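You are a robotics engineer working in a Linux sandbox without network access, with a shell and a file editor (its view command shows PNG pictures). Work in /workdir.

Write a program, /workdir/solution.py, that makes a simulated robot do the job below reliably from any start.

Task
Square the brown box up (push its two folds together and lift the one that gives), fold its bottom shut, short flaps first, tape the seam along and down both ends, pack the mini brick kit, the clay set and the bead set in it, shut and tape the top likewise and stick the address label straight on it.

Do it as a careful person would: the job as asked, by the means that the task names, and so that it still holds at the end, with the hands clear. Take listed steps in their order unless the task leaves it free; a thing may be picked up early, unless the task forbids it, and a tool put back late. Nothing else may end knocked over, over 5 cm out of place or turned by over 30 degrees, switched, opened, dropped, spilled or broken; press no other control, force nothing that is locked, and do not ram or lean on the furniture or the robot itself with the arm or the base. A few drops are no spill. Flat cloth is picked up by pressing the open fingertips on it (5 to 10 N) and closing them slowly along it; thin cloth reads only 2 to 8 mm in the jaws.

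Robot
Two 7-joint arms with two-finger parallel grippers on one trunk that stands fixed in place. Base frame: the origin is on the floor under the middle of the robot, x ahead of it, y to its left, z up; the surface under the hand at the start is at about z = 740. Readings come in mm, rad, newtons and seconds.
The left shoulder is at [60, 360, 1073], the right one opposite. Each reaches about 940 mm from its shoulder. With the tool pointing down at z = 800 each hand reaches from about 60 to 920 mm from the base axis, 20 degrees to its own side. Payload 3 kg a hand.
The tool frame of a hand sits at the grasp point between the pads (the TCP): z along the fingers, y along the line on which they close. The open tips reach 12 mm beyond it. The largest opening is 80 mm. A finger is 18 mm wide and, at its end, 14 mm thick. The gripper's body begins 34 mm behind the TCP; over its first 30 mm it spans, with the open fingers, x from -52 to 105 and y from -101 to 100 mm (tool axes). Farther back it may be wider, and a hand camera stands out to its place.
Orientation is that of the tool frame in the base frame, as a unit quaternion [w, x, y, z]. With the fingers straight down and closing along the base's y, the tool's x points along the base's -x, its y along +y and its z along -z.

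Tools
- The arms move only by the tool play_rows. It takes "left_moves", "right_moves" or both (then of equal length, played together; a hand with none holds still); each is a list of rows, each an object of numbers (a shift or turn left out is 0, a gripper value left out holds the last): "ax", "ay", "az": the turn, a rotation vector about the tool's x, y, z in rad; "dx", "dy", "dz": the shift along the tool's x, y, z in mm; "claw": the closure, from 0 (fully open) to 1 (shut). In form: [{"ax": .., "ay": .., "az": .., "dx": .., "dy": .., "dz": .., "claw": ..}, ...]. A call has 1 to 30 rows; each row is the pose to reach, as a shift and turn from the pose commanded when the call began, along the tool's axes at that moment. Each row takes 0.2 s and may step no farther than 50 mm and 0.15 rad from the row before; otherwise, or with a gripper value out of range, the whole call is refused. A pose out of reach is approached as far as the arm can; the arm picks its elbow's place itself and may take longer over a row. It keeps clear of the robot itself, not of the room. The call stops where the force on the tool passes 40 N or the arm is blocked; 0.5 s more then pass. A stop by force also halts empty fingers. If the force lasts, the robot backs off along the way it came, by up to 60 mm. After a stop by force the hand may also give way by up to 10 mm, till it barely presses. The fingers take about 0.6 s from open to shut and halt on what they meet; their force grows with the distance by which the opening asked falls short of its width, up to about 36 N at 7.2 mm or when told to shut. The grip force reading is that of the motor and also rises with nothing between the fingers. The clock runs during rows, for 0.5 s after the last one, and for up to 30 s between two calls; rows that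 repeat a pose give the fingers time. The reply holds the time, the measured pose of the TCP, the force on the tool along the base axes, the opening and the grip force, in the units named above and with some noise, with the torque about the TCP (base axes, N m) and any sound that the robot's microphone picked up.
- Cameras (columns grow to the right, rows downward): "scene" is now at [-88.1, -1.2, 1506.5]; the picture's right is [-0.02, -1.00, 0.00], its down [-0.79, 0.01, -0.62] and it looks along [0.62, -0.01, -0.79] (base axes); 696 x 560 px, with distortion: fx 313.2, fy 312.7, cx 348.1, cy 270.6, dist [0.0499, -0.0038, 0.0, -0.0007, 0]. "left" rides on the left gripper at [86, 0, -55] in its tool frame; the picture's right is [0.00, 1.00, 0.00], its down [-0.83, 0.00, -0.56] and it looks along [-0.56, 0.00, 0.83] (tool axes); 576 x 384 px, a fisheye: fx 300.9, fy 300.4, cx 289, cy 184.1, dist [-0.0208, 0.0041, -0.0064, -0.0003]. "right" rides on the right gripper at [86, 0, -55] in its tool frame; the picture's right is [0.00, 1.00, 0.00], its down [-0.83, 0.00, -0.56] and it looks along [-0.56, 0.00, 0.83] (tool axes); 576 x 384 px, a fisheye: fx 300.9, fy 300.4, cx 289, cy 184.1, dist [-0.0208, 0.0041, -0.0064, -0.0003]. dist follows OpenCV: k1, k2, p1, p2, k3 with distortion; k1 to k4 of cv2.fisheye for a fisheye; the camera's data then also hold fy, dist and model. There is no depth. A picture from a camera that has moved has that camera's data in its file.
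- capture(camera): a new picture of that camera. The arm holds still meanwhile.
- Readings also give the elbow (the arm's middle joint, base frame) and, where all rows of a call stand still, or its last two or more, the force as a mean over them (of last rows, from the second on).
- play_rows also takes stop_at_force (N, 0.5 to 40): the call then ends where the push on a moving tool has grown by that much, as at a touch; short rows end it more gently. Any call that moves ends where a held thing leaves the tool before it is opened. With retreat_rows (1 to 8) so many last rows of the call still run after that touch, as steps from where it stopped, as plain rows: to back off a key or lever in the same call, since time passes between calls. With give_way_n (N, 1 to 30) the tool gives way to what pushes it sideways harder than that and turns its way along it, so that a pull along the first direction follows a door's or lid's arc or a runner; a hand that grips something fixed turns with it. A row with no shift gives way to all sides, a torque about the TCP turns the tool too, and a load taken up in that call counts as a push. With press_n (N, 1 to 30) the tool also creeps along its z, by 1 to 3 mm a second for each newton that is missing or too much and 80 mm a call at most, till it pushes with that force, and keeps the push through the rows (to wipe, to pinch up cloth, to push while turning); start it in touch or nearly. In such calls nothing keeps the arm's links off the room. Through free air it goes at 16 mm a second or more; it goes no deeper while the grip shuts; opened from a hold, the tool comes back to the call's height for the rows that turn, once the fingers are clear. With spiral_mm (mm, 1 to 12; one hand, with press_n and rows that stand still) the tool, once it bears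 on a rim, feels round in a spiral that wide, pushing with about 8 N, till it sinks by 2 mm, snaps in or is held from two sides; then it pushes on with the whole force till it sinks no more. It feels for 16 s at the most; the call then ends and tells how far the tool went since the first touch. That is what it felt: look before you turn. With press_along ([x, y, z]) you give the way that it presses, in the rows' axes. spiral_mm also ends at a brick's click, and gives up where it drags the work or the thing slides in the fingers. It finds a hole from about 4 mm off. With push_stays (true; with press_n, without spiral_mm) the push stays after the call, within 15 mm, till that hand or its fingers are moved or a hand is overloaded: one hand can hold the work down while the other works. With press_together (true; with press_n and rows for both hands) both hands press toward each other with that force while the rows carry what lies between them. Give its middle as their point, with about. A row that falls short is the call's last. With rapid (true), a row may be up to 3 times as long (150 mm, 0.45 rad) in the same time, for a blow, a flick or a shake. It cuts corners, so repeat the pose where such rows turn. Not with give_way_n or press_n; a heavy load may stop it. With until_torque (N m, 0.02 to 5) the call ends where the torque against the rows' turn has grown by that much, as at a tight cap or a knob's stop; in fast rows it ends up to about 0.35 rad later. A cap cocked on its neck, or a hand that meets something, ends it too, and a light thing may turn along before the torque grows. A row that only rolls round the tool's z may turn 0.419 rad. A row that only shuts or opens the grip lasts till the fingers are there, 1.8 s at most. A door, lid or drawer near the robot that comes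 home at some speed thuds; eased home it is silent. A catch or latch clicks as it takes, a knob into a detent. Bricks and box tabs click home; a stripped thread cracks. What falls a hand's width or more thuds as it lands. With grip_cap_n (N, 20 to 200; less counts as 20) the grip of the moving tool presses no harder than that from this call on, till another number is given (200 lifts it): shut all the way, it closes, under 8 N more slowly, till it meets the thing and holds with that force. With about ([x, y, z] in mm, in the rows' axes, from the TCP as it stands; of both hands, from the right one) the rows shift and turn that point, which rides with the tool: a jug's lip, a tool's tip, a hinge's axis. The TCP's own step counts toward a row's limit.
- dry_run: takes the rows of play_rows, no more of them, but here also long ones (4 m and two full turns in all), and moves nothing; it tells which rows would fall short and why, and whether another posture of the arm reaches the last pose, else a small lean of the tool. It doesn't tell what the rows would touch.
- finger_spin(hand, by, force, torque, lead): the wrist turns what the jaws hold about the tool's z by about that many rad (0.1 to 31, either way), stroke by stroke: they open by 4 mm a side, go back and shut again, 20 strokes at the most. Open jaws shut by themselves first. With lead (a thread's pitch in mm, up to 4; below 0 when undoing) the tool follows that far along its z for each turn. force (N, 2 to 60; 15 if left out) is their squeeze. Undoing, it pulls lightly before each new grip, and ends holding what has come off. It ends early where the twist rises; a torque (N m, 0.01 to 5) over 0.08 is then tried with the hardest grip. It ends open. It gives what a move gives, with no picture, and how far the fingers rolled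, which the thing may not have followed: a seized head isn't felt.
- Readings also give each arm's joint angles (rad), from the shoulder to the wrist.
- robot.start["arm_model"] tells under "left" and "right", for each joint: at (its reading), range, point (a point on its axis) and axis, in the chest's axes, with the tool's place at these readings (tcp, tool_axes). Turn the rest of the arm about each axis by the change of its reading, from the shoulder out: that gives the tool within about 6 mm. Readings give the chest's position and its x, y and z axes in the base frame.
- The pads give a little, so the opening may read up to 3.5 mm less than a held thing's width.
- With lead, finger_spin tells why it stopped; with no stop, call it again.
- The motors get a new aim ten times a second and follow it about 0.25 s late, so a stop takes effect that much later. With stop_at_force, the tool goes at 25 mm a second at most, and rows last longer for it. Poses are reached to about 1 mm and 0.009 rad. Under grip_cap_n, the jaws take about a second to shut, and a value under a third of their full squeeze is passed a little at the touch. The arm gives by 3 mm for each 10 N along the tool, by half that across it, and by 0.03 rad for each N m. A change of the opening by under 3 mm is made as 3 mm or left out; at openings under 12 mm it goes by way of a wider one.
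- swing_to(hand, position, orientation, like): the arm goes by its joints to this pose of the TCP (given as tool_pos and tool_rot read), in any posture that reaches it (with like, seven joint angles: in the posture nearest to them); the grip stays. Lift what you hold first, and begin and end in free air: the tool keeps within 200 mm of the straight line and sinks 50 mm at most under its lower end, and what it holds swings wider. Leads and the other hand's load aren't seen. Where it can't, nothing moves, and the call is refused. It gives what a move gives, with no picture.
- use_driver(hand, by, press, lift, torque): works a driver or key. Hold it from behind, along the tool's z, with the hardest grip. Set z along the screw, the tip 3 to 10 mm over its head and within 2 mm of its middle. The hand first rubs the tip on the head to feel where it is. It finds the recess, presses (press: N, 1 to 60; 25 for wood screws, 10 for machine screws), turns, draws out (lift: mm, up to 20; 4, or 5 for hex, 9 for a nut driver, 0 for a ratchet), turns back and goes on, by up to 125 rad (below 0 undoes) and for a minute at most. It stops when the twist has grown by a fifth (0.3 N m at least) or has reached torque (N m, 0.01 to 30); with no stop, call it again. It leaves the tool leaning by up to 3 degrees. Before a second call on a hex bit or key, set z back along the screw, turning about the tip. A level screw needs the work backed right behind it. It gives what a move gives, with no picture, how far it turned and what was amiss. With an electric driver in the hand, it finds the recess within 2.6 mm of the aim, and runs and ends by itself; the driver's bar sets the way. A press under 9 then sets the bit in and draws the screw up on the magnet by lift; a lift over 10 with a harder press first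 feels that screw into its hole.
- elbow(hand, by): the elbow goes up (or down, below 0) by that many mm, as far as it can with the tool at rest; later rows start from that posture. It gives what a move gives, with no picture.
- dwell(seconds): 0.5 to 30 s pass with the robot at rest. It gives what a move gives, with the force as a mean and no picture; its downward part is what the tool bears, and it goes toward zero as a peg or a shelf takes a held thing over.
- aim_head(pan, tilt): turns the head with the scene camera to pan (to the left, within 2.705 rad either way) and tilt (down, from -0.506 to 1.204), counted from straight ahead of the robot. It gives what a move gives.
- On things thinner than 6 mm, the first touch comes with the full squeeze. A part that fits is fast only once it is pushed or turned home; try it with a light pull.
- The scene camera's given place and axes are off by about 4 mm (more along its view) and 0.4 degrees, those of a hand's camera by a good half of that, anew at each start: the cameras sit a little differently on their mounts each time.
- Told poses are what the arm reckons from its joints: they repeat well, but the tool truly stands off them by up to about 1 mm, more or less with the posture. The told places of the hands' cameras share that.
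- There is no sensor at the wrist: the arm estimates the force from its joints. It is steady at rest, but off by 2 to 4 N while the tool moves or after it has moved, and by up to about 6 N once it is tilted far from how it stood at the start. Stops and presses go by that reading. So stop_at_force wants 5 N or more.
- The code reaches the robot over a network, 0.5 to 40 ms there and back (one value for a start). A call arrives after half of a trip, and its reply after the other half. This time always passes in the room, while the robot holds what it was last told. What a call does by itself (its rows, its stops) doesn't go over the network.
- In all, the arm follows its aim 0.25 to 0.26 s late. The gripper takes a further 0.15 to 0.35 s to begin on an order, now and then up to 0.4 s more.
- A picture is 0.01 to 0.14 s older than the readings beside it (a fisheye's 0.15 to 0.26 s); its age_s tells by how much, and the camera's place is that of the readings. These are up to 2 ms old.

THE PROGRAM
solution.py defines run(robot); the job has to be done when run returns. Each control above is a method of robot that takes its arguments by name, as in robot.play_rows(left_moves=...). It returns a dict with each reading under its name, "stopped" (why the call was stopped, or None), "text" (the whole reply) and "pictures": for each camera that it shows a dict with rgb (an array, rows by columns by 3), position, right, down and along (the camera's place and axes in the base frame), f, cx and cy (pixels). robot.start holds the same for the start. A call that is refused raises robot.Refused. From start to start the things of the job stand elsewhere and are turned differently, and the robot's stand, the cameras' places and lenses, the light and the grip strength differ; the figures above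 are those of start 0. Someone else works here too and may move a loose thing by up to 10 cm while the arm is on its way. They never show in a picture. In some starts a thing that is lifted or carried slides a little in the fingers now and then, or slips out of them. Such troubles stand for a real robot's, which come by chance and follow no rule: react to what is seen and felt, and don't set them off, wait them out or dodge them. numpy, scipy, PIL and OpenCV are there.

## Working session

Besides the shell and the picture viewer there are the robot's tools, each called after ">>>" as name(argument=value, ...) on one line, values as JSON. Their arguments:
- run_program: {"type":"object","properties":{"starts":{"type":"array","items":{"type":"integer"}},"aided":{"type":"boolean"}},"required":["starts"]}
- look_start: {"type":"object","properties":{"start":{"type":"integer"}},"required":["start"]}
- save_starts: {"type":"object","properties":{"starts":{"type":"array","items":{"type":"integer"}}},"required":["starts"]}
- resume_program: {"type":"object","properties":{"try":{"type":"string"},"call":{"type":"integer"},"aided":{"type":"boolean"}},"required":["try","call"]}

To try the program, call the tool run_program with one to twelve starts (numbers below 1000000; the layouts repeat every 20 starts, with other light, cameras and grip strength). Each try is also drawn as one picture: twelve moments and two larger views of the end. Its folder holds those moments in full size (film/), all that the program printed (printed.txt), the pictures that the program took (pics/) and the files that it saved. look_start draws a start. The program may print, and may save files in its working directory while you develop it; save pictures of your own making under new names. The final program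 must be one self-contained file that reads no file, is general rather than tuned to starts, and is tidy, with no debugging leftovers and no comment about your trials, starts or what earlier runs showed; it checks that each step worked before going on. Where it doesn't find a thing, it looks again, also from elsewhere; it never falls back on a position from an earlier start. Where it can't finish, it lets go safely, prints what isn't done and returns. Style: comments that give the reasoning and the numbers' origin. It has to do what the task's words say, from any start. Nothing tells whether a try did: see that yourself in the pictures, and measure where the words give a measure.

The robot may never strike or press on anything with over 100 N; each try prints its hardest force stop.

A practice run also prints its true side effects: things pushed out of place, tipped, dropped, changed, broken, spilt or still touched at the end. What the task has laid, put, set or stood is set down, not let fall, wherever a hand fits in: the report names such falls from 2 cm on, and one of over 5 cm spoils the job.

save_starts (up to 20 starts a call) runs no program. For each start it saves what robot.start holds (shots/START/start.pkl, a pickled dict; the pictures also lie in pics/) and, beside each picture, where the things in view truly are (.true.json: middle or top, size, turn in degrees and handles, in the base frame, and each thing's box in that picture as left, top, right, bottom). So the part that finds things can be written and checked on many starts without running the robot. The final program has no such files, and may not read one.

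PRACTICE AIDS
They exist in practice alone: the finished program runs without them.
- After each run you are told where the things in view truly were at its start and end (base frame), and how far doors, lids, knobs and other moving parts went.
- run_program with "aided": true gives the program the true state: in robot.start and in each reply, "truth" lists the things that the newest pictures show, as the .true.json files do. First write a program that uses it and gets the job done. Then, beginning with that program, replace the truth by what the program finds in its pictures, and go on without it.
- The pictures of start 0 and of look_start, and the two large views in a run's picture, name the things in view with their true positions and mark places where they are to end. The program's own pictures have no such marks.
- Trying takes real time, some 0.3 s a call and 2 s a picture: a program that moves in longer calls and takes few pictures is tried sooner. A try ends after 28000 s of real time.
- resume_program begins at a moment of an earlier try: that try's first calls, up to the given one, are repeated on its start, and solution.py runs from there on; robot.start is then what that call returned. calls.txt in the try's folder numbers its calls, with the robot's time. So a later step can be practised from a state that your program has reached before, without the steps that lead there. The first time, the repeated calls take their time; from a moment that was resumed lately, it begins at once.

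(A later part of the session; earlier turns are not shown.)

```bash
cd /workdir; wc -l src/*; cat src/1_geometry* src/2_arms*
```

```text
  117 src/1_geometry.py
  108 src/2_arms.py
  166 src/3_vision.py
  234 src/4_things.py
  308 src/5_paths.py
  209 src/6_rig.py
  145 src/7_plan.py
  643 src/8_job.py
 1930 total
"""Square, close, tape, pack and label a cardboard box with two arms.

Lengths are mm, angles degrees (joints rad), forces N, all in the base frame.  A pose is a pair
(position, rotation matrix).  A place is (x, y, yaw) on the table.
"""
import contextlib
import itertools
import math

import cv2
import numpy as np
from scipy.spatial.distance import cdist
from scipy.spatial.transform import Rotation

X, Y, Z = np.eye(3)
HANDS = ("left", "right")
TABLE = 740.0


class Trouble(Exception):
    """A step did not work and cannot be mended."""


# ---------------------------------------------------------------------------------- geometry
def vec(*parts):
    return np.array(parts, float)


def norm(v):
    return float(np.linalg.norm(v))


def unit(v):
    return np.asarray(v, float) / norm(v)


def cosd(angle):
    return math.cos(math.radians(angle))


def sind(angle):
    return math.sin(math.radians(angle))


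def wrap(angle, period=360):
    return (angle + period / 2) % period - period / 2


def heading(yaw):
    return vec(cosd(yaw), sind(yaw), 0)


def yaw_of(v):
    return math.degrees(math.atan2(v[1], v[0]))


def turn(axis, angle):
    return Rotation.from_rotvec(unit(axis) * math.radians(angle)).as_matrix()


def rotvec(R):
    return Rotation.from_matrix(R).as_rotvec()


def lean(toward, angle=0.0):
    """Fingers down, tipped by `angle` toward a level direction; the camera is on the other side."""
    z = toward * sind(angle) - Z * cosd(angle)
    x = -toward * cosd(angle) - Z * sind(angle)
    return np.column_stack([x, np.cross(z, x), z])


def put(point, R, spot):
    """The pose with orientation R in which `spot` (tool axes) is at `point`."""
    return point - R @ spot, R


def blend(a, b, share):
    return (a[0] + (b[0] - a[0]) * share,
            a[1] @ Rotation.from_rotvec(rotvec(a[1].T @ b[1]) * share).as_matrix())


def subdivide(paths, shift, swing):
    """Cuts the hands' paths into the same number of steps of at most `shift` mm and `swing` rad."""
    out = {hand: [path[0]] for hand, path in paths.items()}
    for ends in zip(*(zip(path, path[1:]) for path in paths.values())):
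        n = max(1, math.ceil(max(max(norm(b[0] - a[0]) / shift, norm(rotvec(a[1].T @ b[1])) / swing)
                                 for a, b in ends) - 1e-6))
        for hand, (a, b) in zip(paths, ends):
            out[hand] += [blend(a, b, (k + 1) / n) for k in range(n)]
    return out


def raised(pose, height):
    return vec(pose[0][0], pose[0][1], max(pose[0][2], height)), pose[1]


def shifted(pose, shift):
    return pose[0] + shift, pose[1]


def brick(xs, ys, zs):
    """The corners of an axis-parallel block."""
    return np.array(list(itertools.product(xs, ys, zs)), float)


def drum(x, y, radius, zs):
    """Corners that stand for an upright cylinder."""
    return np.array([(x + radius * cosd(a), y + radius * sind(a), z)
                     for a in range(0, 360, 15) for z in zs])


def placed(parts, place):
    """Parts given about a point on the table, moved to `place`."""
    R = turn(Z, place[2])
    return [part @ R.T + (place[0], place[1], TABLE) for part in parts]


# ---------------------------------------------------------------------------------- the arms
# Balls (x, y, z, radius; tool axes) that wrap the gripper's body, camera and wrist.
HAND_BALLS = np.array([(0, 70, -70, 38), (0, -70, -70, 38), (0, 0, -70, 46), (90, 0, -65, 22),
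                       (0, 0, -125, 55), (0, 0, -175, 58), (0, 0, -235, 55)], float)


class Arm:
    """One arm's kinematics, for many postures at once.

    The robot follows rows with the least joint motion, so where a path takes the joints depends on
    the posture it starts from.  Playing the path here first shows which postures stay off the limits.
    """

    def __init__(self, start, hand):
        model = start["arm_model"][hand]
        chest, origin = np.array(start["chest axes"]).T, np.array(start["chest position"])
        self.zero = np.array(model["at"])
        self.low, self.high = np.array(model["range"]).T
        self.points = np.array(model["point"]) @ chest.T + origin
        self.axes = np.array([unit(a) for a in model["axis"]]) @ chest.T
        self.tcp = chest @ model["tcp"] + origin
        self.tool = Rotation.from_matrix(chest @ np.array(model["tool_axes"]).T).as_matrix()
        self.cross = np.array([np.cross(np.eye(3), a) for a in self.axes])

    def forward(self, q):
        """TCP, tool axes, joint points and joint axes of the postures q."""
        angle = (q - self.zero)[..., None, None]
        turns = np.eye(3) + np.sin(angle) * self.cross + (1 - np.cos(angle)) * (self.cross @ self.cross)
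        R = turns[:, 0]
        points, axes = [np.broadcast_to(self.points[0], (len(q), 3))], [R @ self.axes[0]]
        for j in range(1, 7):
            points.append(points[-1] + R @ (self.points[j] - self.points[j - 1]))
            axes.append(R @ self.axes[j])
            R = R @ turns[:, j]
        tcp = points[-1] + R @ (self.tcp - self.points[6])
        return tcp, R @ self.tool, np.stack(points, 1), np.stack(axes, 1)

    def approach(self, q, pose, damping=1e-4):
        """One least-motion step toward a pose; also the miss (m or rad) before that step."""
        tcp, R, points, axes = self.forward(q)
        miss = np.c_[(pose[0] - tcp) / 1000, rotvec(pose[1] @ R.transpose(0, 2, 1))]
        jacobian_t = np.concatenate([np.cross(axes, tcp[:, None] - points) / 1000, axes], 2)
        gram = jacobian_t.transpose(0, 2, 1) @ jacobian_t + damping * np.eye(6)
        step = (jacobian_t @ np.linalg.solve(gram, miss[..., None]))[..., 0]
        step *= np.minimum(1, 0.5 / (np.abs(step).max(1, keepdims=True) + 1e-9))
        return np.clip(q + step, self.low, self.high), np.abs(miss).max(1)

    def postures(self, pose, tries=90):
        """A spread of the postures that reach a pose."""
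        q = self.low + (self.high - self.low) * np.random.default_rng(0).uniform(0.1, 0.9, (tries, 7))
        for k in range(28):
            q, miss = self.approach(q, pose, 1e-2 if k < 18 else 1e-5)
        return q[miss < 1e-3]

    def follow(self, q, poses):
        """Plays a path of short steps from the postures q.  Gives each one's ease and its postures along the way.

        Ease is the least distance (rad) to a joint limit; it is cut where joints race (near a
        singularity), where the elbow hangs low over the table and where the path is not reached.
        """
        ease, trail = np.full(len(q), 0.5), []
        for pose in poses:
            before = q
            for _ in range(2):
                q, miss = self.approach(q, pose)
            room = np.minimum(q - self.low, self.high - q)
            room[:, 3] = np.minimum(room[:, 3], q[:, 3] - 0.4)  # the arm is straight at 0.47
            ease = np.minimum.reduce([ease, room.min(1), 0.75 - 1.5 * np.abs(q - before).max(1),
                                      1 - 50 * miss, (self.forward(q)[2][:, 3, 2] - 1000) / 200])
            trail.append(q)
        return ease, np.array(trail)

    def balls(self, q):
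        """Centres (one row of them for each posture) and radii of balls that wrap the arm."""
        tcp, R, points, axes = self.forward(q)
        shoulder, elbow, wrist = points[:, 1], points[:, 3], points[:, 5]
        back = axes[:, 4] * np.sign(((elbow - wrist) * axes[:, 4]).sum(1, keepdims=True))
        links = [shoulder - Z * 110, shoulder - Z * 220, wrist + back * 300, wrist + back * 210]
        links += [shoulder + (points[:, 2] - shoulder) * share for share in (0.35, 0.7)]
        for side in (1, -1):  # the joints' housings stand out along their axes
            links += [shoulder + side * 60 * axes[:, 1], elbow + side * 58 * axes[:, 3],
                      wrist + side * 35 * axes[:, 5], wrist + back * 105 + side * 35 * axes[:, 5]]
        hand = tcp[:, None] + np.einsum("nij,kj->nki", R, HAND_BALLS[:, :3])
        return np.concatenate([np.stack(links, 1), hand], 1), np.r_[[63] * len(links), HAND_BALLS[:, 3]]


def gaps(left, right):
    """The least distance between the arms for each pair of postures; centres are by (step, posture, ball)."""
    least = np.inf
    for a, b in zip(left[0], right[0]):
        spans = cdist(a.reshape(-1, 3), b.reshape(-1, 3)).reshape(*a.shape[:2], *b.shape[:2])
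        least = np.minimum(least, (spans - left[1][:, None, None] - right[1]).min((1, 3)))
    return least


def hand_points(opening):
    """Points (tool axes) that cover the fingers, the gripper's body, its camera and the wrist."""
    inner = opening / 2
    ring = np.array([(cosd(a), sind(a), 0) for a in range(0, 360, 30)])
    return np.vstack([
        brick((-9, 9), (-inner - 14, -inner, inner, inner + 14), (12, -5)),
        brick((-10, 10), (-inner - 25, inner + 25), (-25,)),
        brick((-25, 25), np.linspace(-101, 101, 7), (-37, -70, -105)),
        brick((-52,), (-16, 16), (-45, -85)),
        brick((50, 75, 105), (-12, 12), (-50, -80)),
        ring * 70 - Z * 130, ring * 62 - Z * 200, ring * 62 - Z * 270])
```

```bash
cd /workdir; cat src/3_vision* src/4_things*
```

```text
# ---------------------------------------------------------------------------------- seeing
# Hue, saturation and brightness ranges after dividing the picture by the table's grey.  The
# saturation bounds lie half-way between a thing's own and the table's, which puts outlines right.
COLOURS = {
    "brown": ((20, 44), (0.26, 0.60), (0.25, 9)),
    "green": ((85, 160), (0.22, 1), (0.2, 9)),
    "blue": ((185, 225), (0.16, 1), (0.35, 9)),
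    "purple": ((250, 325), (0.16, 1), (0.25, 9)),
    "red": ((-16, 14), (0.45, 1), (0.3, 9)),
    "black": ((-20, 340), (0, 0.4), (0, 0.52)),
    "white": ((-20, 340), (0, 0.22), (1.28, 9)),
}


class View:
    """A picture redrawn as a pinhole camera's, so that straight edges are straight."""

    FOCAL, WIDTH, HEIGHT = 300.0, 840, 560

    def __init__(self, pic, balls, cast=None):
        self.eye = np.array(pic["position"], float)
        self.axes = np.array([pic["right"], pic["down"], pic["along"]], float)
        self.error = 2.0 if pic["model"] == "fisheye" else 6.0  # mm on the table, from the cameras' mounts
        x, y = np.meshgrid((np.arange(self.WIDTH) - self.WIDTH / 2) / self.FOCAL,
                           (np.arange(self.HEIGHT) - self.HEIGHT / 2) / self.FOCAL)
        column, row = self.distort(pic, x, y)
        rgb = cv2.remap(cv2.GaussianBlur(pic["rgb"].astype(np.float32), (0, 0), 0.6), column, row,
                        cv2.INTER_LINEAR)
        rows, columns = pic["rgb"].shape[:2]
        self.valid = (column > 1) & (column < columns - 2) & (row > 1) & (row < rows - 2)
        rays = (np.dstack([x, y, np.ones_like(x)]) @ self.axes).astype(np.float32)
        rays /= np.linalg.norm(rays, axis=2, keepdims=True)
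        for centre, radius in balls:  # what the robot hides tells nothing
            distance = norm(centre - self.eye)
            if distance > radius:
                toward = unit(centre - self.eye).astype(np.float32)
                self.valid &= rays @ toward < math.sqrt(1 - (radius / distance) ** 2)
        ground = self.eye + rays * ((TABLE - self.eye[2]) / np.minimum(rays[..., 2:], -1e-3))
        self.near = (np.abs(ground[..., 0] - 560) < 400) & (np.abs(ground[..., 1] + 160) < 620)
        middle = self.valid & (np.abs(ground[..., 0] - 530) < 230) & (np.abs(ground[..., 1] + 150) < 400)
        self.grey = self.table_grey(rgb[middle][::7] + 1, cast)
        self.hsv = cv2.cvtColor((rgb / self.grey).astype(np.float32), cv2.COLOR_RGB2HSV)
        self.hsv[..., 0] -= 360 * (self.hsv[..., 0] > 340)

    @staticmethod
    def distort(pic, x, y):
        k, r = pic["dist"], np.hypot(x, y) + 1e-9
        if pic["model"] == "fisheye":
            t = np.arctan(r)
            scale = t * np.polyval([k[3], k[2], k[1], k[0], 1], t * t) / r
            x, y = x * scale, y * scale
        else:
            scale = np.polyval([k[4], k[1], k[0], 1], r * r)
            x, y = (x * scale + 2 * k[2] * x * y + k[3] * (r * r + 2 * x * x),
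                    y * scale + 2 * k[3] * x * y + k[2] * (r * r + 2 * y * y))
        return (pic["f"] * x + pic["cx"]).astype(np.float32), (pic["fy"] * y + pic["cy"]).astype(np.float32)

    @staticmethod
    def table_grey(samples, cast):
        """The table's colour: the median of the nearly grey samples.  A known cast is kept."""
        tint = np.log(samples / (1.0 if cast is None else cast))
        grey = samples[np.ptp(tint, axis=1) < (0.33 if cast is None else 0.15)]
        if len(grey) < 300:
            return vec(125, 120, 110) if cast is None else cast
        level = np.median(grey, 0)
        return level if cast is None else cast * level.sum() / cast.sum()

    def depth(self, points):
        return np.maximum((points - self.eye) @ self.axes[2], 15)

    def pixels(self, points):
        across = (points - self.eye) @ self.axes[:2].T
        return across / self.depth(points)[..., None] * self.FOCAL + (self.WIDTH / 2, self.HEIGHT / 2)

    def at_height(self, pixels, z):
        rays = np.c_[(pixels - (self.WIDTH / 2, self.HEIGHT / 2)) / self.FOCAL, np.ones(len(pixels))] @ self.axes
        return self.eye + rays * (z - self.eye[2]) / np.minimum(rays[:, 2:], -1e-3)

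    def mask(self, colour):
        low, high = np.array(COLOURS[colour], float).T
        return cv2.inRange(self.hsv, low, high) // 255 * self.valid.astype(np.uint8)

    def silhouette(self, parts):
        image = np.zeros(self.valid.shape, np.uint8)
        for part in parts:
            hull = cv2.convexHull(np.round(self.pixels(part) * 16).astype(np.int32))
            cv2.fillConvexPoly(image, hull, 1, shift=4)
        return image

    def blobs(self, mask, bridge):
        """The outlines of the patches of a mask that lie over the work table, the largest first."""
        mask = cv2.morphologyEx(mask * self.near, cv2.MORPH_OPEN, np.ones((2, 2), np.uint8), anchor=(0, 0))
        mask = cv2.morphologyEx(mask, cv2.MORPH_CLOSE, np.ones((bridge, bridge), np.uint8))
        found = cv2.findContours(mask, cv2.RETR_EXTERNAL, cv2.CHAIN_APPROX_SIMPLE)[0]
        return sorted((c for c in found if cv2.contourArea(c) > 25), key=cv2.contourArea, reverse=True)


def sample(image, pixels):
    pixels = pixels.astype(np.float32)
    return cv2.remap(image.astype(np.float32), pixels[..., 0], pixels[..., 1], cv2.INTER_LINEAR)


def outline(view, parts):
    """Points on the outline of a set of convex parts.

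    Gives their weights on the corners, their outward normals, and the share of its edge that each stands for.
    """
    weights, normals, shares, first = [], [], [], 0
    count = sum(len(part) for part in parts)
    for part in parts:
        pixels, depth = view.pixels(part), view.depth(part)
        hull = cv2.convexHull(pixels.astype(np.float32), returnPoints=False)[:, 0]
        for a, b in zip(hull, np.roll(hull, -1)):
            edge = pixels[b] - pixels[a]
            n = min(60, round(norm(edge) / 4))
            if n and min(depth[a], depth[b]) > 15:
                share = (np.arange(n) + 0.5) / n
                w = np.zeros((n, count))
                w[:, first + a], w[:, first + b] = 1 - share, share
                weights.append(w)
                normals += [unit((edge[1], -edge[0]))] * n
                shares += [min(norm(part[b] - part[a]) / 60, 1) / max(n, 6)] * n
        first += len(part)
    if not weights:
        return np.zeros((0, count)), np.zeros((0, 2)), np.zeros(0)
    weights, normals = np.vstack(weights), np.array(normals)
    beyond = (view.pixels(weights @ np.vstack(parts)) + 2.5 * normals)[None]
    free = (sample(view.silhouette(parts), beyond)[0] < 0.1) & (sample(view.valid, beyond)[0] > 0.9)
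    return weights[free], normals[free], np.array(shares)[free]


def fit(views, masks, shape, guess, spread, reaches=(24, 16, 10, 6, 4, 4)):
    """Moves the parameters of shape(x) (convex parts) till its outline lies on the masks' edges.

    Across each point of the outline the mask is summed over a short line, which tells how far off the
    edge is.  `spread` is how far each parameter may plausibly be from the guess.  Gives the
    parameters, the share of the visible outline that lies on an edge, and their uncertainty.
    """
    guess, spread = np.array(guess, float), np.array(spread, float)
    x = guess.copy()
    for reach in reaches:
        parts = shape(x)
        corners = np.vstack(parts)
        nudged = [np.vstack(shape(x + 0.1 * step)) for step in np.eye(len(x))]
        gram, pull = np.diag(spread ** -2), (guess - x) / spread ** 2
        seen = agreed = 0
        for view, mask in zip(views, masks):
            weights, normals, shares = outline(view, parts)
            if not len(weights):
                continue
            points = weights @ corners
            pixels, zoom = view.pixels(points), view.FOCAL / view.depth(points)
            step = np.maximum(zoom, 1)  # the lines go by pixels, or by mm where these are longer
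            line = pixels[:, None] + (normals * step[:, None])[:, None] * np.arange(-reach, reach + 1)[:, None]
            profile, clear = sample(mask, line), sample(view.valid, line).min(1) > 0.9
            offset = profile.sum(1) - reach - 0.5
            edge = clear & (profile[:, 0] > 0.5) & (profile[:, -1] < 0.5)
            slope = np.column_stack([((view.pixels(weights @ c) - pixels) * normals).sum(1) for c in nudged]) * 10
            # The points of an edge err together, so a whole edge counts as three measurements.
            trust = 3 * shares * edge / (1 + (view.error * zoom) ** 2) / (1 + (offset / (0.4 * reach)) ** 2)
            gram += slope.T @ (slope * trust[:, None])
            pull += slope.T @ (offset * step * trust)
            seen += shares @ clear
            agreed += shares @ (edge & (np.abs(offset) < 3))
        x += np.linalg.solve(gram, pull)
    return x, agreed / (seen + 0.5), np.sqrt(np.diag(np.linalg.inv(gram)))
# ---------------------------------------------------------------------------------- the things
SETS = {"brick kit": ("green", 170, 56, 40), "clay set": ("blue", 150, 52, 40), "bead set": ("purple", 130, 40, 34)}
LABEL_LENGTH, LABEL_WIDTH, FEEDER_HEIGHT = 114, 76, 75

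# The tape gun lies on its side, x from the handle to the roller.
GUN_RED = [brick((-153, -25), (-26, -9), (14, 46)), drum(34, 7.5, 36, (54, 55))]
GUN_BODY = [brick((-153, -20), (-28, -6), (0, 47)), drum(34, 7.5, 55, (0, 58)), brick((60, 154), (-63, -15), (0, 56))]
GUN_GRIP, GUN_ROLLER, ROLLER_RADIUS = vec(-45, -17, 29), vec(141.5, -50.5, 29), 12

# The box: half its outer length, width and height, the board, and the flaps' length.
HALF_LONG, HALF_WIDE, HALF_HIGH, BOARD, FLAP = 123.5, 88.5, 52.75, 3.5, 86
SHORT_HINGE, LONG_HINGE = 47, 51  # heights of the flaps' creases over the box's middle
FLAT_LONG, FLAT_WIDE = 205, 137   # half the outline of the box as it comes
FLAT_ANGLE = 2.2                  # and the angle between its walls then
FLAT = brick((-FLAT_LONG, FLAT_LONG), (-FLAT_WIDE, FLAT_WIDE), (0, 9))


class Thing:
    """Something that lies on the table: `shape` is what shows in its colour, `body` what is in the way."""

    def __init__(self, name, colour, shape, body=None):
        self.name, self.colour, self.shape, self.body = name, colour, shape, body or shape
        self.place = None

    def masks(self, views, place):
        """Its colour in each view.  Print leaves holes in that, so a one-piece thing's patch is filled out."""
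        masks = []
        for view in views:
            mask = view.mask(self.colour)
            if len(self.shape) == 1:
                expected = view.silhouette(placed(self.shape, place))
                size = 2 * round(math.sqrt(expected.sum()) / 8) + 3
                count, patches = cv2.connectedComponents(mask * cv2.dilate(expected, np.ones((size, size))))
                inside = np.bincount(patches[expected > 0], minlength=count)
                whole = np.bincount(patches.ravel(), minlength=count)
                own = ((inside > 0.4 * whole) & (whole > 0.01 * expected.sum()) & (np.arange(count) > 0))[patches]
                mask = np.zeros_like(mask)
                if own.any():
                    cv2.fillConvexPoly(mask, cv2.convexHull(cv2.findNonZero(own.astype(np.uint8))), 1)
            masks.append(mask)
        return masks

    def guesses(self, views):
        """Places where a patch of its colour has about its size."""
        part = self.shape[0]
        size, middle = np.ptp(part, axis=0), part.mean(0)
        for view in views:
            for blob in view.blobs(view.mask(self.colour), 5)[:5]:
                ground = view.at_height(blob[:, 0].astype(float), TABLE + middle[2])
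                centre, sides, angle = cv2.minAreaRect(ground[:, :2].astype(np.float32))
                along = angle + 90 * (sides[1] > sides[0])
                if 0.55 * size[0] < max(sides) < size[0] + size[2] + 45 and min(sides) < size[1] + size[2] + 45:
                    for yaw in (along, along + 180)[:len(self.shape)]:
                        yield (*(centre - (turn(Z, yaw) @ middle)[:2]), yaw)

    def find(self, views):
        """Looks where it was last seen, and else everywhere.  Tells whether it was found."""
        best, tried = (0.45, None), []
        for guess in itertools.chain([] if self.place is None else [self.place], self.guesses(views)):
            if any(norm(np.subtract(guess, other)) < 12 for other in tried):
                continue
            tried.append(guess)
            place = guess
            for reaches in ((14, 10, 6), (6, 4, 4)):
                place, match, doubt = fit(views, self.masks(views, place), lambda x: placed(self.shape, x),
                                          place, (25, 25, 20), reaches)
            if match > best[0] and doubt.max() < 6:
                best = (match, place)
            if best[0] > 0.8:
                break
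        if best[1] is not None:
            self.place = best[1]
        return best[1] is not None


def set_of(name):
    colour, length, width, height = SETS[name]
    return Thing(name, colour, [brick((-length / 2, length / 2), (-width / 2, width / 2), (0, height))])


class Label(Thing):
    """The address label on its feeder; x points from the feeder's back to the label's free end."""

    def __init__(self):
        sheet = brick((-LABEL_LENGTH / 2, LABEL_LENGTH / 2), (-LABEL_WIDTH / 2, LABEL_WIDTH / 2),
                      (FEEDER_HEIGHT - 0.2, FEEDER_HEIGHT))
        super().__init__("address label", "white", [sheet],
                         [brick((-86, 34), (-60, 60), (0, FEEDER_HEIGHT)), brick((34, 57), (-38, 38), (0, FEEDER_HEIGHT))])

    def guesses(self, views):
        """Only white that lies on black is the label; its free end faces the robot."""
        for x, y, yaw in super().guesses(views):
            place = (x, y, 180 + wrap(yaw, 180))
            frame = [brick((-80, 25), (-55, 55), (FEEDER_HEIGHT,))]
            for view in views:
                rim = view.silhouette(placed(frame, place)) * view.valid * (1 - view.silhouette(placed(self.shape, place)))
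                if (rim * view.mask("black")).sum() > 0.3 * rim.sum() > 0:
                    yield place
                    break


class Leaflet(Thing):
    """An A3 board that leans back by 27 degrees; its place is the middle of its foot."""

    def __init__(self):
        board = np.array([(up * sind(27) + t, y, up * cosd(27)) for up in (0, 297) for y in (-210, 210) for t in (0, 2)])
        steps = [brick((z * math.tan(math.radians(27)), 195), (-210, 210), (0, z + 15)) for z in range(0, 260, 15)]
        super().__init__("leaflet", "white", [board], steps)

    def guesses(self, views):
        for view in views:
            for blob in view.blobs(view.mask("white"), 7)[:4]:
                ground = view.at_height(blob[:, 0].astype(float), TABLE)
                foot = ground[ground[:, 0] < ground[:, 0].min() + 110]
                if 620 < foot[:, 0].min() and 250 < np.ptp(foot[:, 1]) < 520:
                    yield foot[:, 0].min() + 20, (foot[:, 1].min() + foot[:, 1].max()) / 2, 0.0


def table_edge(view):
    """The table's near edge, where the picture turns from dark to light: a point on it and its inward normal."""
    light = (view.hsv[..., 2] > 0.68) * 2.0 - 1
    along = np.arange(-450, 451, 10.0)[:, None]
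    best = (-np.inf, None, None)
    for yaw, x in itertools.product(range(-25, 26), range(150, 450, 4)):
        inward, point = heading(yaw), vec(x, -150, TABLE)
        line = point + along * np.cross(Z, inward)
        sides = view.pixels(np.stack([line + inward * d for d in (5, 20, 45, -5, -12, -20)])).astype(int)
        rows, columns = sides[..., 1].clip(0, view.HEIGHT - 1), sides[..., 0].clip(0, view.WIDTH - 1)
        level = light[rows, columns] * view.valid[rows, columns].all(0)
        contrast = level[:3].sum() - level[3:].sum()
        if contrast > best[0]:
            best = (contrast, point, inward)
    return best[1:]


class Box:
    """The squared box.  `u` is its long axis (to the left), `v` the level one across it (away from the robot).

    `tilt` is its turn about u: 0 upright, 90 lying with the top flaps away from the robot, 180 on its
    top flaps.  `flaps` holds how far each flap is folded in: bottom then top, of each the short ones
    (+u, -u) and the long ones (+v, -v when upright).
    """

    def __init__(self, place, tilt, flaps=(0,) * 8, skew=0.0):
        self.place, self.tilt, self.flaps, self.skew = np.array(place, float), tilt, np.array(flaps, float), skew
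        self.u = heading(place[2])
        self.v = np.cross(self.u, Z)
        height = {0: HALF_HIGH, 90: HALF_WIDE, 180: LONG_HINGE + FLAP - 1}[tilt]
        self.centre = vec(place[0], place[1], TABLE + height)
        self.top = self.centre + Z * HALF_HIGH
        self.axes = turn(self.u, tilt) @ np.column_stack([self.v, self.u, Z])
        self.upper = slice(0, 4) if tilt == 180 else slice(4, 8)  # the flaps that point up

    @property
    def splayed(self):
        return bool(self.flaps[self.upper][2:].mean() < -45)

    def with_flaps(self, short, long):
        """The same box with its upper flaps at these angles."""
        flaps = self.flaps.copy()
        flaps[self.upper] = short, short, long, long
        return Box(self.place, self.tilt, flaps, self.skew)

    def moved(self, place, tilt=None):
        return Box(place, self.tilt if tilt is None else tilt, self.flaps, self.skew)

    def parts(self):
        """The walls as one block, and the flaps."""
        parts = [brick((-HALF_WIDE, HALF_WIDE), (-HALF_LONG, HALF_LONG), (-50.5, 50.5))]
        sides = ((Y, HALF_LONG, SHORT_HINGE, 82), (-Y, HALF_LONG, SHORT_HINGE, 82),
                 (X, HALF_WIDE, LONG_HINGE, 120), (-X, HALF_WIDE, LONG_HINGE, 120))
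        for angle, (up, (out, reach, hinge, half)) in zip(self.flaps, itertools.product((-Z, Z), sides)):
            along = up * cosd(angle) - out * sind(angle)
            side = np.cross(out, up)
            board = brick((0, FLAP), (-half, half), (-BOARD / 2, BOARD / 2))
            parts.append(out * (reach - BOARD / 2) + up * hinge + board @ [along, side, np.cross(along, side)])
        shear = np.eye(3) + np.outer(Y, X) * math.tan(math.radians(self.skew))
        return [self.centre + part @ (self.axes @ shear).T for part in parts]

    def holds(self, thing, views):
        """Whether a good part of a set's top shows through the upright box's mouth, and next to none outside it."""
        mouth = self.top + brick((-HALF_WIDE, HALF_WIDE), (-HALF_LONG, HALF_LONG), (0,)) @ self.axes.T
        inside = outside = 0
        for view in views:
            area = view.mask(thing.colour) * (view.depth(self.centre) / view.FOCAL) ** 2
            near = view.silhouette([self.top + (mouth - self.top) * 1.5])
            inside += (area * view.silhouette([mouth])).sum()
            outside += (area * near * (1 - view.silhouette([mouth]))).sum()
        return inside > 0.2 * np.ptp(thing.shape[0], axis=0)[:2].prod() and outside < 0.1 * inside

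    def refit(self, views, spread=8.0, loose=4.0):
        """The box as the views show it, and how well it matches.  `loose` is the doubt in the flaps' angles."""
        def box(x):
            return Box(x[:3], self.tilt, x[4:], x[3])

        masks = [cv2.morphologyEx(view.mask("brown"), cv2.MORPH_CLOSE, np.ones((3, 3), np.uint8)) for view in views]
        x, match, doubt = fit(views, masks, lambda x: box(x).parts(), np.r_[self.place, self.skew, self.flaps],
                              np.r_[spread, spread, spread / 2, 2.0, np.broadcast_to(loose, 8)])
        return box(x), match * (doubt[:3].max() < 3)


class Obstacles:
    """Upright blocks that stand on the table, and the table itself."""

    def __init__(self, things):
        rows = [(*thing.place, *part.min(0), *part.max(0), part.shape[0] > 8) for thing in things for part in thing.body]
        rows = np.array(rows, float).reshape(-1, 10)
        self.origin, self.cos, self.sin = rows[:, :2], np.cos(np.radians(rows[:, 2])), np.sin(np.radians(rows[:, 2]))
        self.middle, self.half = (rows[:, 3:6] + rows[:, 6:9]) / 2, (rows[:, 6:9] - rows[:, 3:6]) / 2
        self.rounding = rows[:, 9] * self.half[:, 0]  # a drum is a block rounded by its radius

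    def room(self, points):
        """The least distance from the points to any block; below 0 inside one."""
        dx, dy = (points[:, None, k] - self.origin[:, k] for k in (0, 1))
        x = np.abs(dx * self.cos + dy * self.sin - self.middle[:, 0]) - self.half[:, 0] + self.rounding
        y = np.abs(dy * self.cos - dx * self.sin - self.middle[:, 1]) - self.half[:, 1] + self.rounding
        side = np.hypot(np.maximum(x, 0), np.maximum(y, 0)) + np.minimum(np.maximum(x, y), 0) - self.rounding
        over = points[:, None, 2] - TABLE - self.middle[:, 2] - self.half[:, 2]
        return float(np.min(np.hypot(np.maximum(side, 0), np.maximum(over, 0)) + np.minimum(np.maximum(side, over), 0),
                            initial=500))


def swept(poses, points):
    """Where the points of a hand come along a path."""
    return np.vstack([p + points @ R.T for p, R in subdivide({"hand": poses}, 25, 0.2)["hand"]])


def edge_points(parts, spacing=30):
    """Points along the edges of blocks with eight corners."""
    pairs = [(a, a | bit) for a in range(8) for bit in (1, 2, 4) if not a & bit]
    return np.vstack([np.linspace(part[a], part[b], 2 + int(norm(part[b] - part[a]) / spacing))
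                      for part in parts for a, b in pairs])
```

```bash
cd /workdir; cat src/5_paths*
```

```text
# ---------------------------------------------------------------------------------- the paths
# Each function gives poses, most of them for both hands as {hand: [pose, ...]}.  The planner checks
# the very poses that are played later.
TOE, HEEL = vec(-9, 0, 12), vec(9, 0, 12)  # the fingertips' edges away from the camera and on its side
SIDES = {"left": 1, "right": -1}           # the left hand takes the box's +u end and its near side
HOME = {"left": (vec(490, 120, 1120), lean(X, -20)), "right": (vec(500, -440, 1120), lean(X, -20))}


def both(poses):
    """From a list of {hand: pose} to {hand: list of poses}."""
    return {hand: [pose[hand] for pose in poses] for hand in poses[0]}


def alone(hand, path):
    """Paths for one hand at work and the other 300 mm or more to its side."""
    other = HANDS[1 - HANDS.index(hand)]
    outward = SIDES[other] * Y
    crowding = max((p - HOME[other][0]) @ outward for p, _ in path) + 300
    return {hand: path, other: [shifted(HOME[other], outward * max(crowding, 0))] * len(path)}


def vantage(place, hand):
    """A hand beside a place, from where its camera looks down on it."""
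    x = min(place[0] + 55, 540)
    return vec(x, place[1] + SIDES[hand] * 240, 1130), lean(X, (place[0] + 55 - x) / 6 - 20)


def folds(place, angle=FLAT_ANGLE, squeeze=0.0, height=0.0):
    """Fingers at the two folds of the flat box at `place`, as it opens to a parallelogram of `angle`.

    A push on a board's outer corner holds the box shut, one on the crease opens it.  So the left
    fingers lean forward and put their edge on the crease, 3.5 mm over the table, and the right ones
    lean back, off the lower corner.  The right fold rises straight up and the left one is pushed under
    it, so that the hands and the box keep to the patch of table that the flat box covered.  Meanwhile
    it is held just off the table, on which it would wedge.  From 80 degrees on, the left wall leans on that
    gripper's body instead of its fingers, so that the box is past upright (about 103 degrees) at `angle` 90.
    """
    u = heading(place[2])
    height += np.interp(angle, (7, 14, 45, 80), (0, 4, 4, 0))
    left = vec(place[0], place[1], TABLE + height) + u * (FLAT_LONG - min(170 * (1 - cosd(angle)), 130) - squeeze / 2)
    tip = float(np.interp(angle, (35, 70), (8, 28)))  # keeps the gripper's body off the rising wall
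    back, below = (float(np.interp(angle, (10, 45, 90), values)) for values in ((10, 0, 0), (7, 7, 12)))
    span = 240 + 170 * cosd(angle) + 2 * BOARD * sind(angle) + 10 * sind(back) - squeeze
    return {"left": put(left + Z * (0.7 + 18 * sind(tip)), lean(-u, tip), TOE),
            "right": put(left - u * span + Z * (BOARD + 170 * sind(angle) - below), lean(u, -back), TOE)}


def on_flat(place, height):
    """Both hands' fingertips over the flat box's walls, to slide it by."""
    u = heading(place[2])
    return {hand: put(vec(place[0], place[1], TABLE + 10 + height) + s * u * 110, lean(-s * u), 12 * Z)
            for hand, s in SIDES.items()}


def opening_up(place):
    """The hands' whole way from over the flat box till it is square."""
    return both([folds(place, squeeze=-16, height=height) for height in (110, 0)] + [folds(place, angle) for angle in range(15, 91, 15)])


def opened(place):
    """Where `folds` leaves the box."""
    centre = vec(place[0], place[1], 0) + heading(place[2]) * (FLAT_LONG - 130 - HALF_LONG)
    return Box((centre[0], centre[1], place[2]), 90)


def overfold(box, sunk=0.0):
    """The right hand's body rides on the top wall and shears the lying box over to 135 degrees.

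    It begins `sunk` mm lower than the top of the square box, as the walls already lean.
    """
    foot = vec(box.place[0], box.place[1], TABLE) - box.u * (HALF_LONG - BOARD)
    heights = np.interp(range(0, 41, 5), (0, 25, 40), (139 - sunk, 135, 126))
    return [(foot + box.u * (2.5 * tip - 13) + Z * up, lean(box.u, -tip)) for tip, up in zip(range(0, 41, 5), heights)]


class Carry:
    """The box between the fingertips of both hands, on its way from one place and tilt to another.

    The hands lean in by 43 degrees, the least that keeps their bodies off the end walls, and roll with
    the box about its long axis.  `spot` is the point of the end wall that they hold (across, along the
    tube): as high as it can be at both ends of the way, which keeps the hands above the other things.
    """

    SPOTS = {(90, 180): (-35, -15), (180, 90): (-35, -15), (90, 0): (-45, 26)}
    CLAW = 0.62
    LIFT = TABLE + 255  # turning, the flaps' corners sweep a circle of 163 mm, which has to pass over the feeder

    def __init__(self, box, goal, roll):
        self.box, self.goal, self.roll = box, goal, roll
        self.spot = self.SPOTS[box.tilt, goal.tilt]

    def hands(self, share, gap, rise=0.0, height=None):
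        """Both hands when that share of the way is done, `gap` off the walls."""
        centre = self.box.centre + (self.goal.centre - self.box.centre) * share
        centre[2] = (centre[2] if height is None else height) + rise
        u = heading(self.box.place[2] + (self.goal.place[2] - self.box.place[2]) * share)
        tilt = (self.goal.tilt - self.box.tilt) * share
        point = centre + turn(u, self.box.tilt + tilt) @ (np.cross(u, Z) * self.spot[0] + Z * self.spot[1])
        return {hand: put(point + s * u * (HALF_LONG + gap), turn(u, self.roll + tilt) @ lean(-s * u, 43), TOE)
                for hand, s in SIDES.items()}

    def arrive(self):
        return [self.hands(0, 45, 110), self.hands(0, 16, 25), self.hands(0, 8)]

    def travel(self, gap):
        return [self.hands(share, gap, height=self.LIFT) for share in np.linspace(0, 1, 7)] + [self.hands(1, gap, 12)]

    def leave(self):
        return [self.hands(1, 12), self.hands(1, 18, 25), self.hands(1, 45, 110)]

    def whole(self):
        return both(self.arrive() + self.travel(0) + self.leave())


def pinch_flap(box, hand, end, height=0.0):
    """A hand astride the upper edge of its own long flap of the upright box, the camera toward one end."""
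    return (box.centre - SIDES[hand] * box.v * (HALF_WIDE - BOARD / 2) + Z * (LONG_HINGE + FLAP - 10 + height),
            lean(end * box.u))


def on_flap(angle, radius, thickness=BOARD / 2):
    """(inward, up) from a flap's crease to a point on its outer face, when it is folded in by `angle`."""
    return radius * sind(angle) - thickness * cosd(angle), radius * cosd(angle) + thickness * sind(angle)


def short_flaps(box, track):
    """Open hands, upright, whose inner fingers follow a track (inward, up) from the short flaps' creases."""
    crease = box.centre + Z * SHORT_HINGE
    return [{hand: put(crease + s * box.u * (HALF_LONG - BOARD / 2 - inward) + Z * up, lean(box.v), vec(0, -s * 54, 12))
             for hand, s in SIDES.items()} for inward, up in track]


def far_flap(box, track):
    """The right hand, whose fingertips follow a track (inward, up) from the far long flap's crease.

    It leans away more and more, which leaves the left hand room to come down on the seam.
    """
    crease = box.centre + Z * LONG_HINGE + box.v * (HALF_WIDE - BOARD / 2) - box.u * 55
    return [put(crease - box.v * inward + Z * up, lean(-box.v, np.interp(inward, (-30, 30), (30, 42))), TOE)
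            for inward, up in track]


# Fingertips go round with a flap instead of sliding on it: rubber on card grips too well to slide under load.
SHORT_TRACK = [(-20, 125), (-9, 55), (8, 54), (22, 46), (33, 30), (37, 12), (37, 0), (35, -12)]
DEEP_TRACK = [(33, -24), (30, -30), (26, -33), (22, -35)]  # on to 170 degrees: a crease gives back 42 % of its fold
LONG_TRACK = [(-45, 115), (-9, 58), (10, 56), (28, 45), (42, 25), (46, 9)]
# A splayed flap is taken from below: the fingertips come in so low that they miss its edge, then rise under it.
SCOOP_TRACK = [(-110, 110), (-102, -24), (-73, -24)] + [on_flap(angle, radius) for angle, radius in (
    (-92, 73), (-74, 73), (-56, 73), (-38, 72), (-20, 68), (-2, 62))] + LONG_TRACK[2:]


def splay(box):
    """Both hands bend the long flaps outward from inside, and then rise off them.

    They begin leaning, which keeps the wrists apart, and end upright, which keeps the cameras off the flaps.
    """
    track = [(-60, 170, 16), (14, 115, 16), (10, 48, 16)]
    track += [(*on_flap(-angle, 46, -2), max(0, 16 - angle / 3)) for angle in (10, 30, 50, 70, 90, 110, 130, 145)]
    crease = box.centre + Z * LONG_HINGE
    return [{hand: put(crease - s * box.v * (HALF_WIDE - BOARD / 2 - inward) + Z * up, lean(s * box.v, tip), HEEL)
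             for hand, s in SIDES.items()} for inward, up, tip in track + [(-34, -24, 0), (-40, -5, 0), (-40, 60, 0)]]


def over_short_flaps(box, height):
    """The open left hand with a finger on the end of each short flap, leaning away from the far side."""
    return put(box.centre + Z * (SHORT_HINGE + height) - box.v * 42, lean(box.v, 20), TOE)


def near_flap(box, angle, press=0.0):
    """The open left hand with one finger on the near long flap and one past its edge, as the flap stands at `angle`.

    When the flap is down, the second finger lies on the far flap, so one hand holds both.  The hand
    leans to the near side by 38 degrees, under the right arm that will reach across for the taping.
    """
    crease = box.centre + Z * (LONG_HINGE - press) - box.v * (HALF_WIDE - BOARD / 2) - box.u * 52
    across, normal = box.v * sind(angle) + Z * cosd(angle), Z * sind(angle) - box.v * cosd(angle)
    y = box.u * cosd(20) + across * sind(20)
    z = lean(box.v * cosd(20) - box.u * sind(20), 38)[:, 2]
    z = unit(z - y * (y @ z))
    x = np.cross(y, z)
    radius = np.interp(angle, (-108, -30, 0, 45, 90), (96, 86, 80, 84, 93))  # the first finger stays 12 mm inside the edge
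    return put(crease + across * radius + normal * (BOARD / 2 + 9 * abs(x @ normal)), np.column_stack([x, y, z]), 12 * Z)


def near_way(box):
    """The left hand's way to the near flap, standing or splayed, and round with it till it is nearly down."""
    if not box.splayed:
        poses = [near_flap(box, angle) for angle in (-8, 12, 34, 52, 52, 64, 75, 85)]
        return [shifted(poses[0], Z * 50 - box.v * 25)] + poses
    poses = [near_flap(box, angle) for angle in (-108, *range(-90, 76, 15), 85)]
    return [shifted(poses[0], Z * 135 - box.v * 35), shifted(poses[0], -box.v * 30)] + poses


def long_flaps(box):
    """The right hand folds the far flap and holds it while the left one brings the near flap down.

    The empty box would slide away from one hand, so standing flaps are begun together.
    """
    right = far_flap(box, SCOOP_TRACK if box.splayed else LONG_TRACK)
    left = near_way(box)[:1] * len(right) * box.splayed + near_way(box)
    return {"left": left, "right": right + right[-1:] * (len(left) - len(right))}


def scooping(box):
    """The right hand scoops up the splayed far flap, while the left one holds the short flaps down."""
    right = far_flap(box, SCOOP_TRACK[:1] + SCOOP_TRACK)
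    return {"left": [over_short_flaps(box, 55)] + [over_short_flaps(box, 0)] * (len(right) - 1), "right": right}


def beside_seam(box, height):
    """The left hand on the near flap, clear of the 60 mm wide gun that runs along the seam."""
    return put(box.top - box.v * 58 + box.u * 10 + Z * height, lean(box.v, 45), HEEL)


def gun_pose(box, grasp, along, up, pitch):
    """The hand that holds the gun with its roller's axis `along` the seam (from the middle) and `up` from the top.

    The gun runs from the +u end to the -u end.  `pitch` is the angle between its handle and that way;
    `grasp` is the pose of the hand in the gun's axes.
    """
    x, y = box.u * cosd(pitch) - Z * sind(pitch), box.u * sind(pitch) + Z * cosd(pitch)
    R = np.column_stack([x, y, np.cross(x, y)])
    return box.top - box.u * along + Z * up + R @ (grasp[0] - GUN_ROLLER), R @ grasp[1]


PLAIN_GRASP = (GUN_GRIP, lean(X))
LEG = 49  # the tape goes this far down each end: nearly half-way, where the other side's tape ends


def grasp_at(place, grasp):
    """A pose given in a thing's axes, when that thing lies at `place`."""
    R = turn(Z, place[2])
    return vec(place[0], place[1], TABLE) + R @ grasp[0], R @ grasp[1]


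def set_grasps(thing):
    """A set is held across its middle by its top 11 mm, with the camera toward one end or the other."""
    return [(Z * (thing.shape[0][:, 2].max() + 1), lean(end * X)) for end in (1, -1)]


def into_box(box, name, end, height):
    """The hand that holds a set `height` over the place where it lets go.

    The gripper's body is wider than the box, so the two big sets are lowered till it meets the rim.
    They go side by side, with the hand rolled by 7 degrees so that the body's inner end dips into the
    box.  The small one goes across on top, between the ends of the short flaps, with the body inside.
    """
    if name == "bead set":
        return vec(*box.place[:2], TABLE + 82 + height), lean(end * box.v)
    side = -1 if name == "brick kit" else 1
    return box.top + box.v * side * 28 + Z * (height - 42), turn(box.u, -7 * side) @ lean(end * box.u)


def taping(box, gun, lead=()):
    """Both hands till the tape is cut, roughly.

    The left one follows `lead` and holds the flaps; the right one fetches the gun from its place and runs
    it up the first end, along the seam and down the other end, while the left one makes way.
    """
    take = grasp_at(gun, PLAIN_GRASP)
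    run = [gun_pose(box, PLAIN_GRASP, *stop) for stop in (
        (-185, 110, 90), (-165, -LEG, 92), (-135, -LEG, 92), (-135, 0, 90), (-96, 12, 68), (-96, 12, 68), (123, 12, 40),
        (135, -10, 25), (135, -LEG, 25), (145, -LEG, 55), (180, 80, 55))]
    right = [raised(take, 1100)] * (len(lead) + 1) + [take, raised(take, run[0][0][2])] + run
    return {"left": [*lead] + [near_flap(box, 90)] * 8 + [beside_seam(box, 0)] * 6, "right": right}


PINCH = 16  # mm of the label that go between the pads, of the 24 that stand out from the feeder


def edge_on(tip, toward, pitch, side):
    """A hand with one finger over the other, its tip at `tip`, that points `pitch` below a level direction."""
    z, x = toward * cosd(pitch) - Z * sind(pitch), side * np.cross(Z, toward)
    return put(tip, np.column_stack([x, np.cross(z, x), z]), 12 * Z)


def peeling(place, side):
    """The hand's way to the label's free end, and off the feeder with it.

    It points 42 degrees down, which keeps its body off the table.  The fingertips come in from behind, rise as
    the label's end tips into the pads' plane (there they shut), and peel it up and toward its far end.
    """
    out = heading(place[2])
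    tip = vec(place[0], place[1], TABLE + FEEDER_HEIGHT) + out * (LABEL_LENGTH / 2 - PINCH)
    return [edge_on(tip + out * back + Z * up, -out, 42, side) for back, up in (
        (40, 60), (40, 0), (0, 0), (-5, 17), (-10, 31), (-17, 48), (-25, 72), (-28, 120), (-28, 215))]


def label_middle(box):
    """The leaflet shows the label along the seam, in the middle of one flap."""
    return box.top - box.v * 43


def laying(box, hand, side):
    """The label hangs from the fingers till its far end touches, and is laid back from there.

    After the eighth pose the fingers open and slip off its end.  At 55 degrees the gripper's body just
    passes the box's end.
    """
    back = SIDES[hand] * box.u
    return [edge_on(label_middle(box) + back * along + Z * up, -back, 55, side) for along, up in (
        (-20, 140), (-20, 100), (-18, 90), (-6, 82), (6, 70), (16, 56), (24, 42), (30, 27),
        (38, 23), (48, 22), (65, 24), (75, 60))]


def on_label(box, end, along, height):
    """Upright fingers, side by side across the label."""
    return put(label_middle(box) + box.u * along + Z * height, lean(end * box.u), 12 * Z)
```

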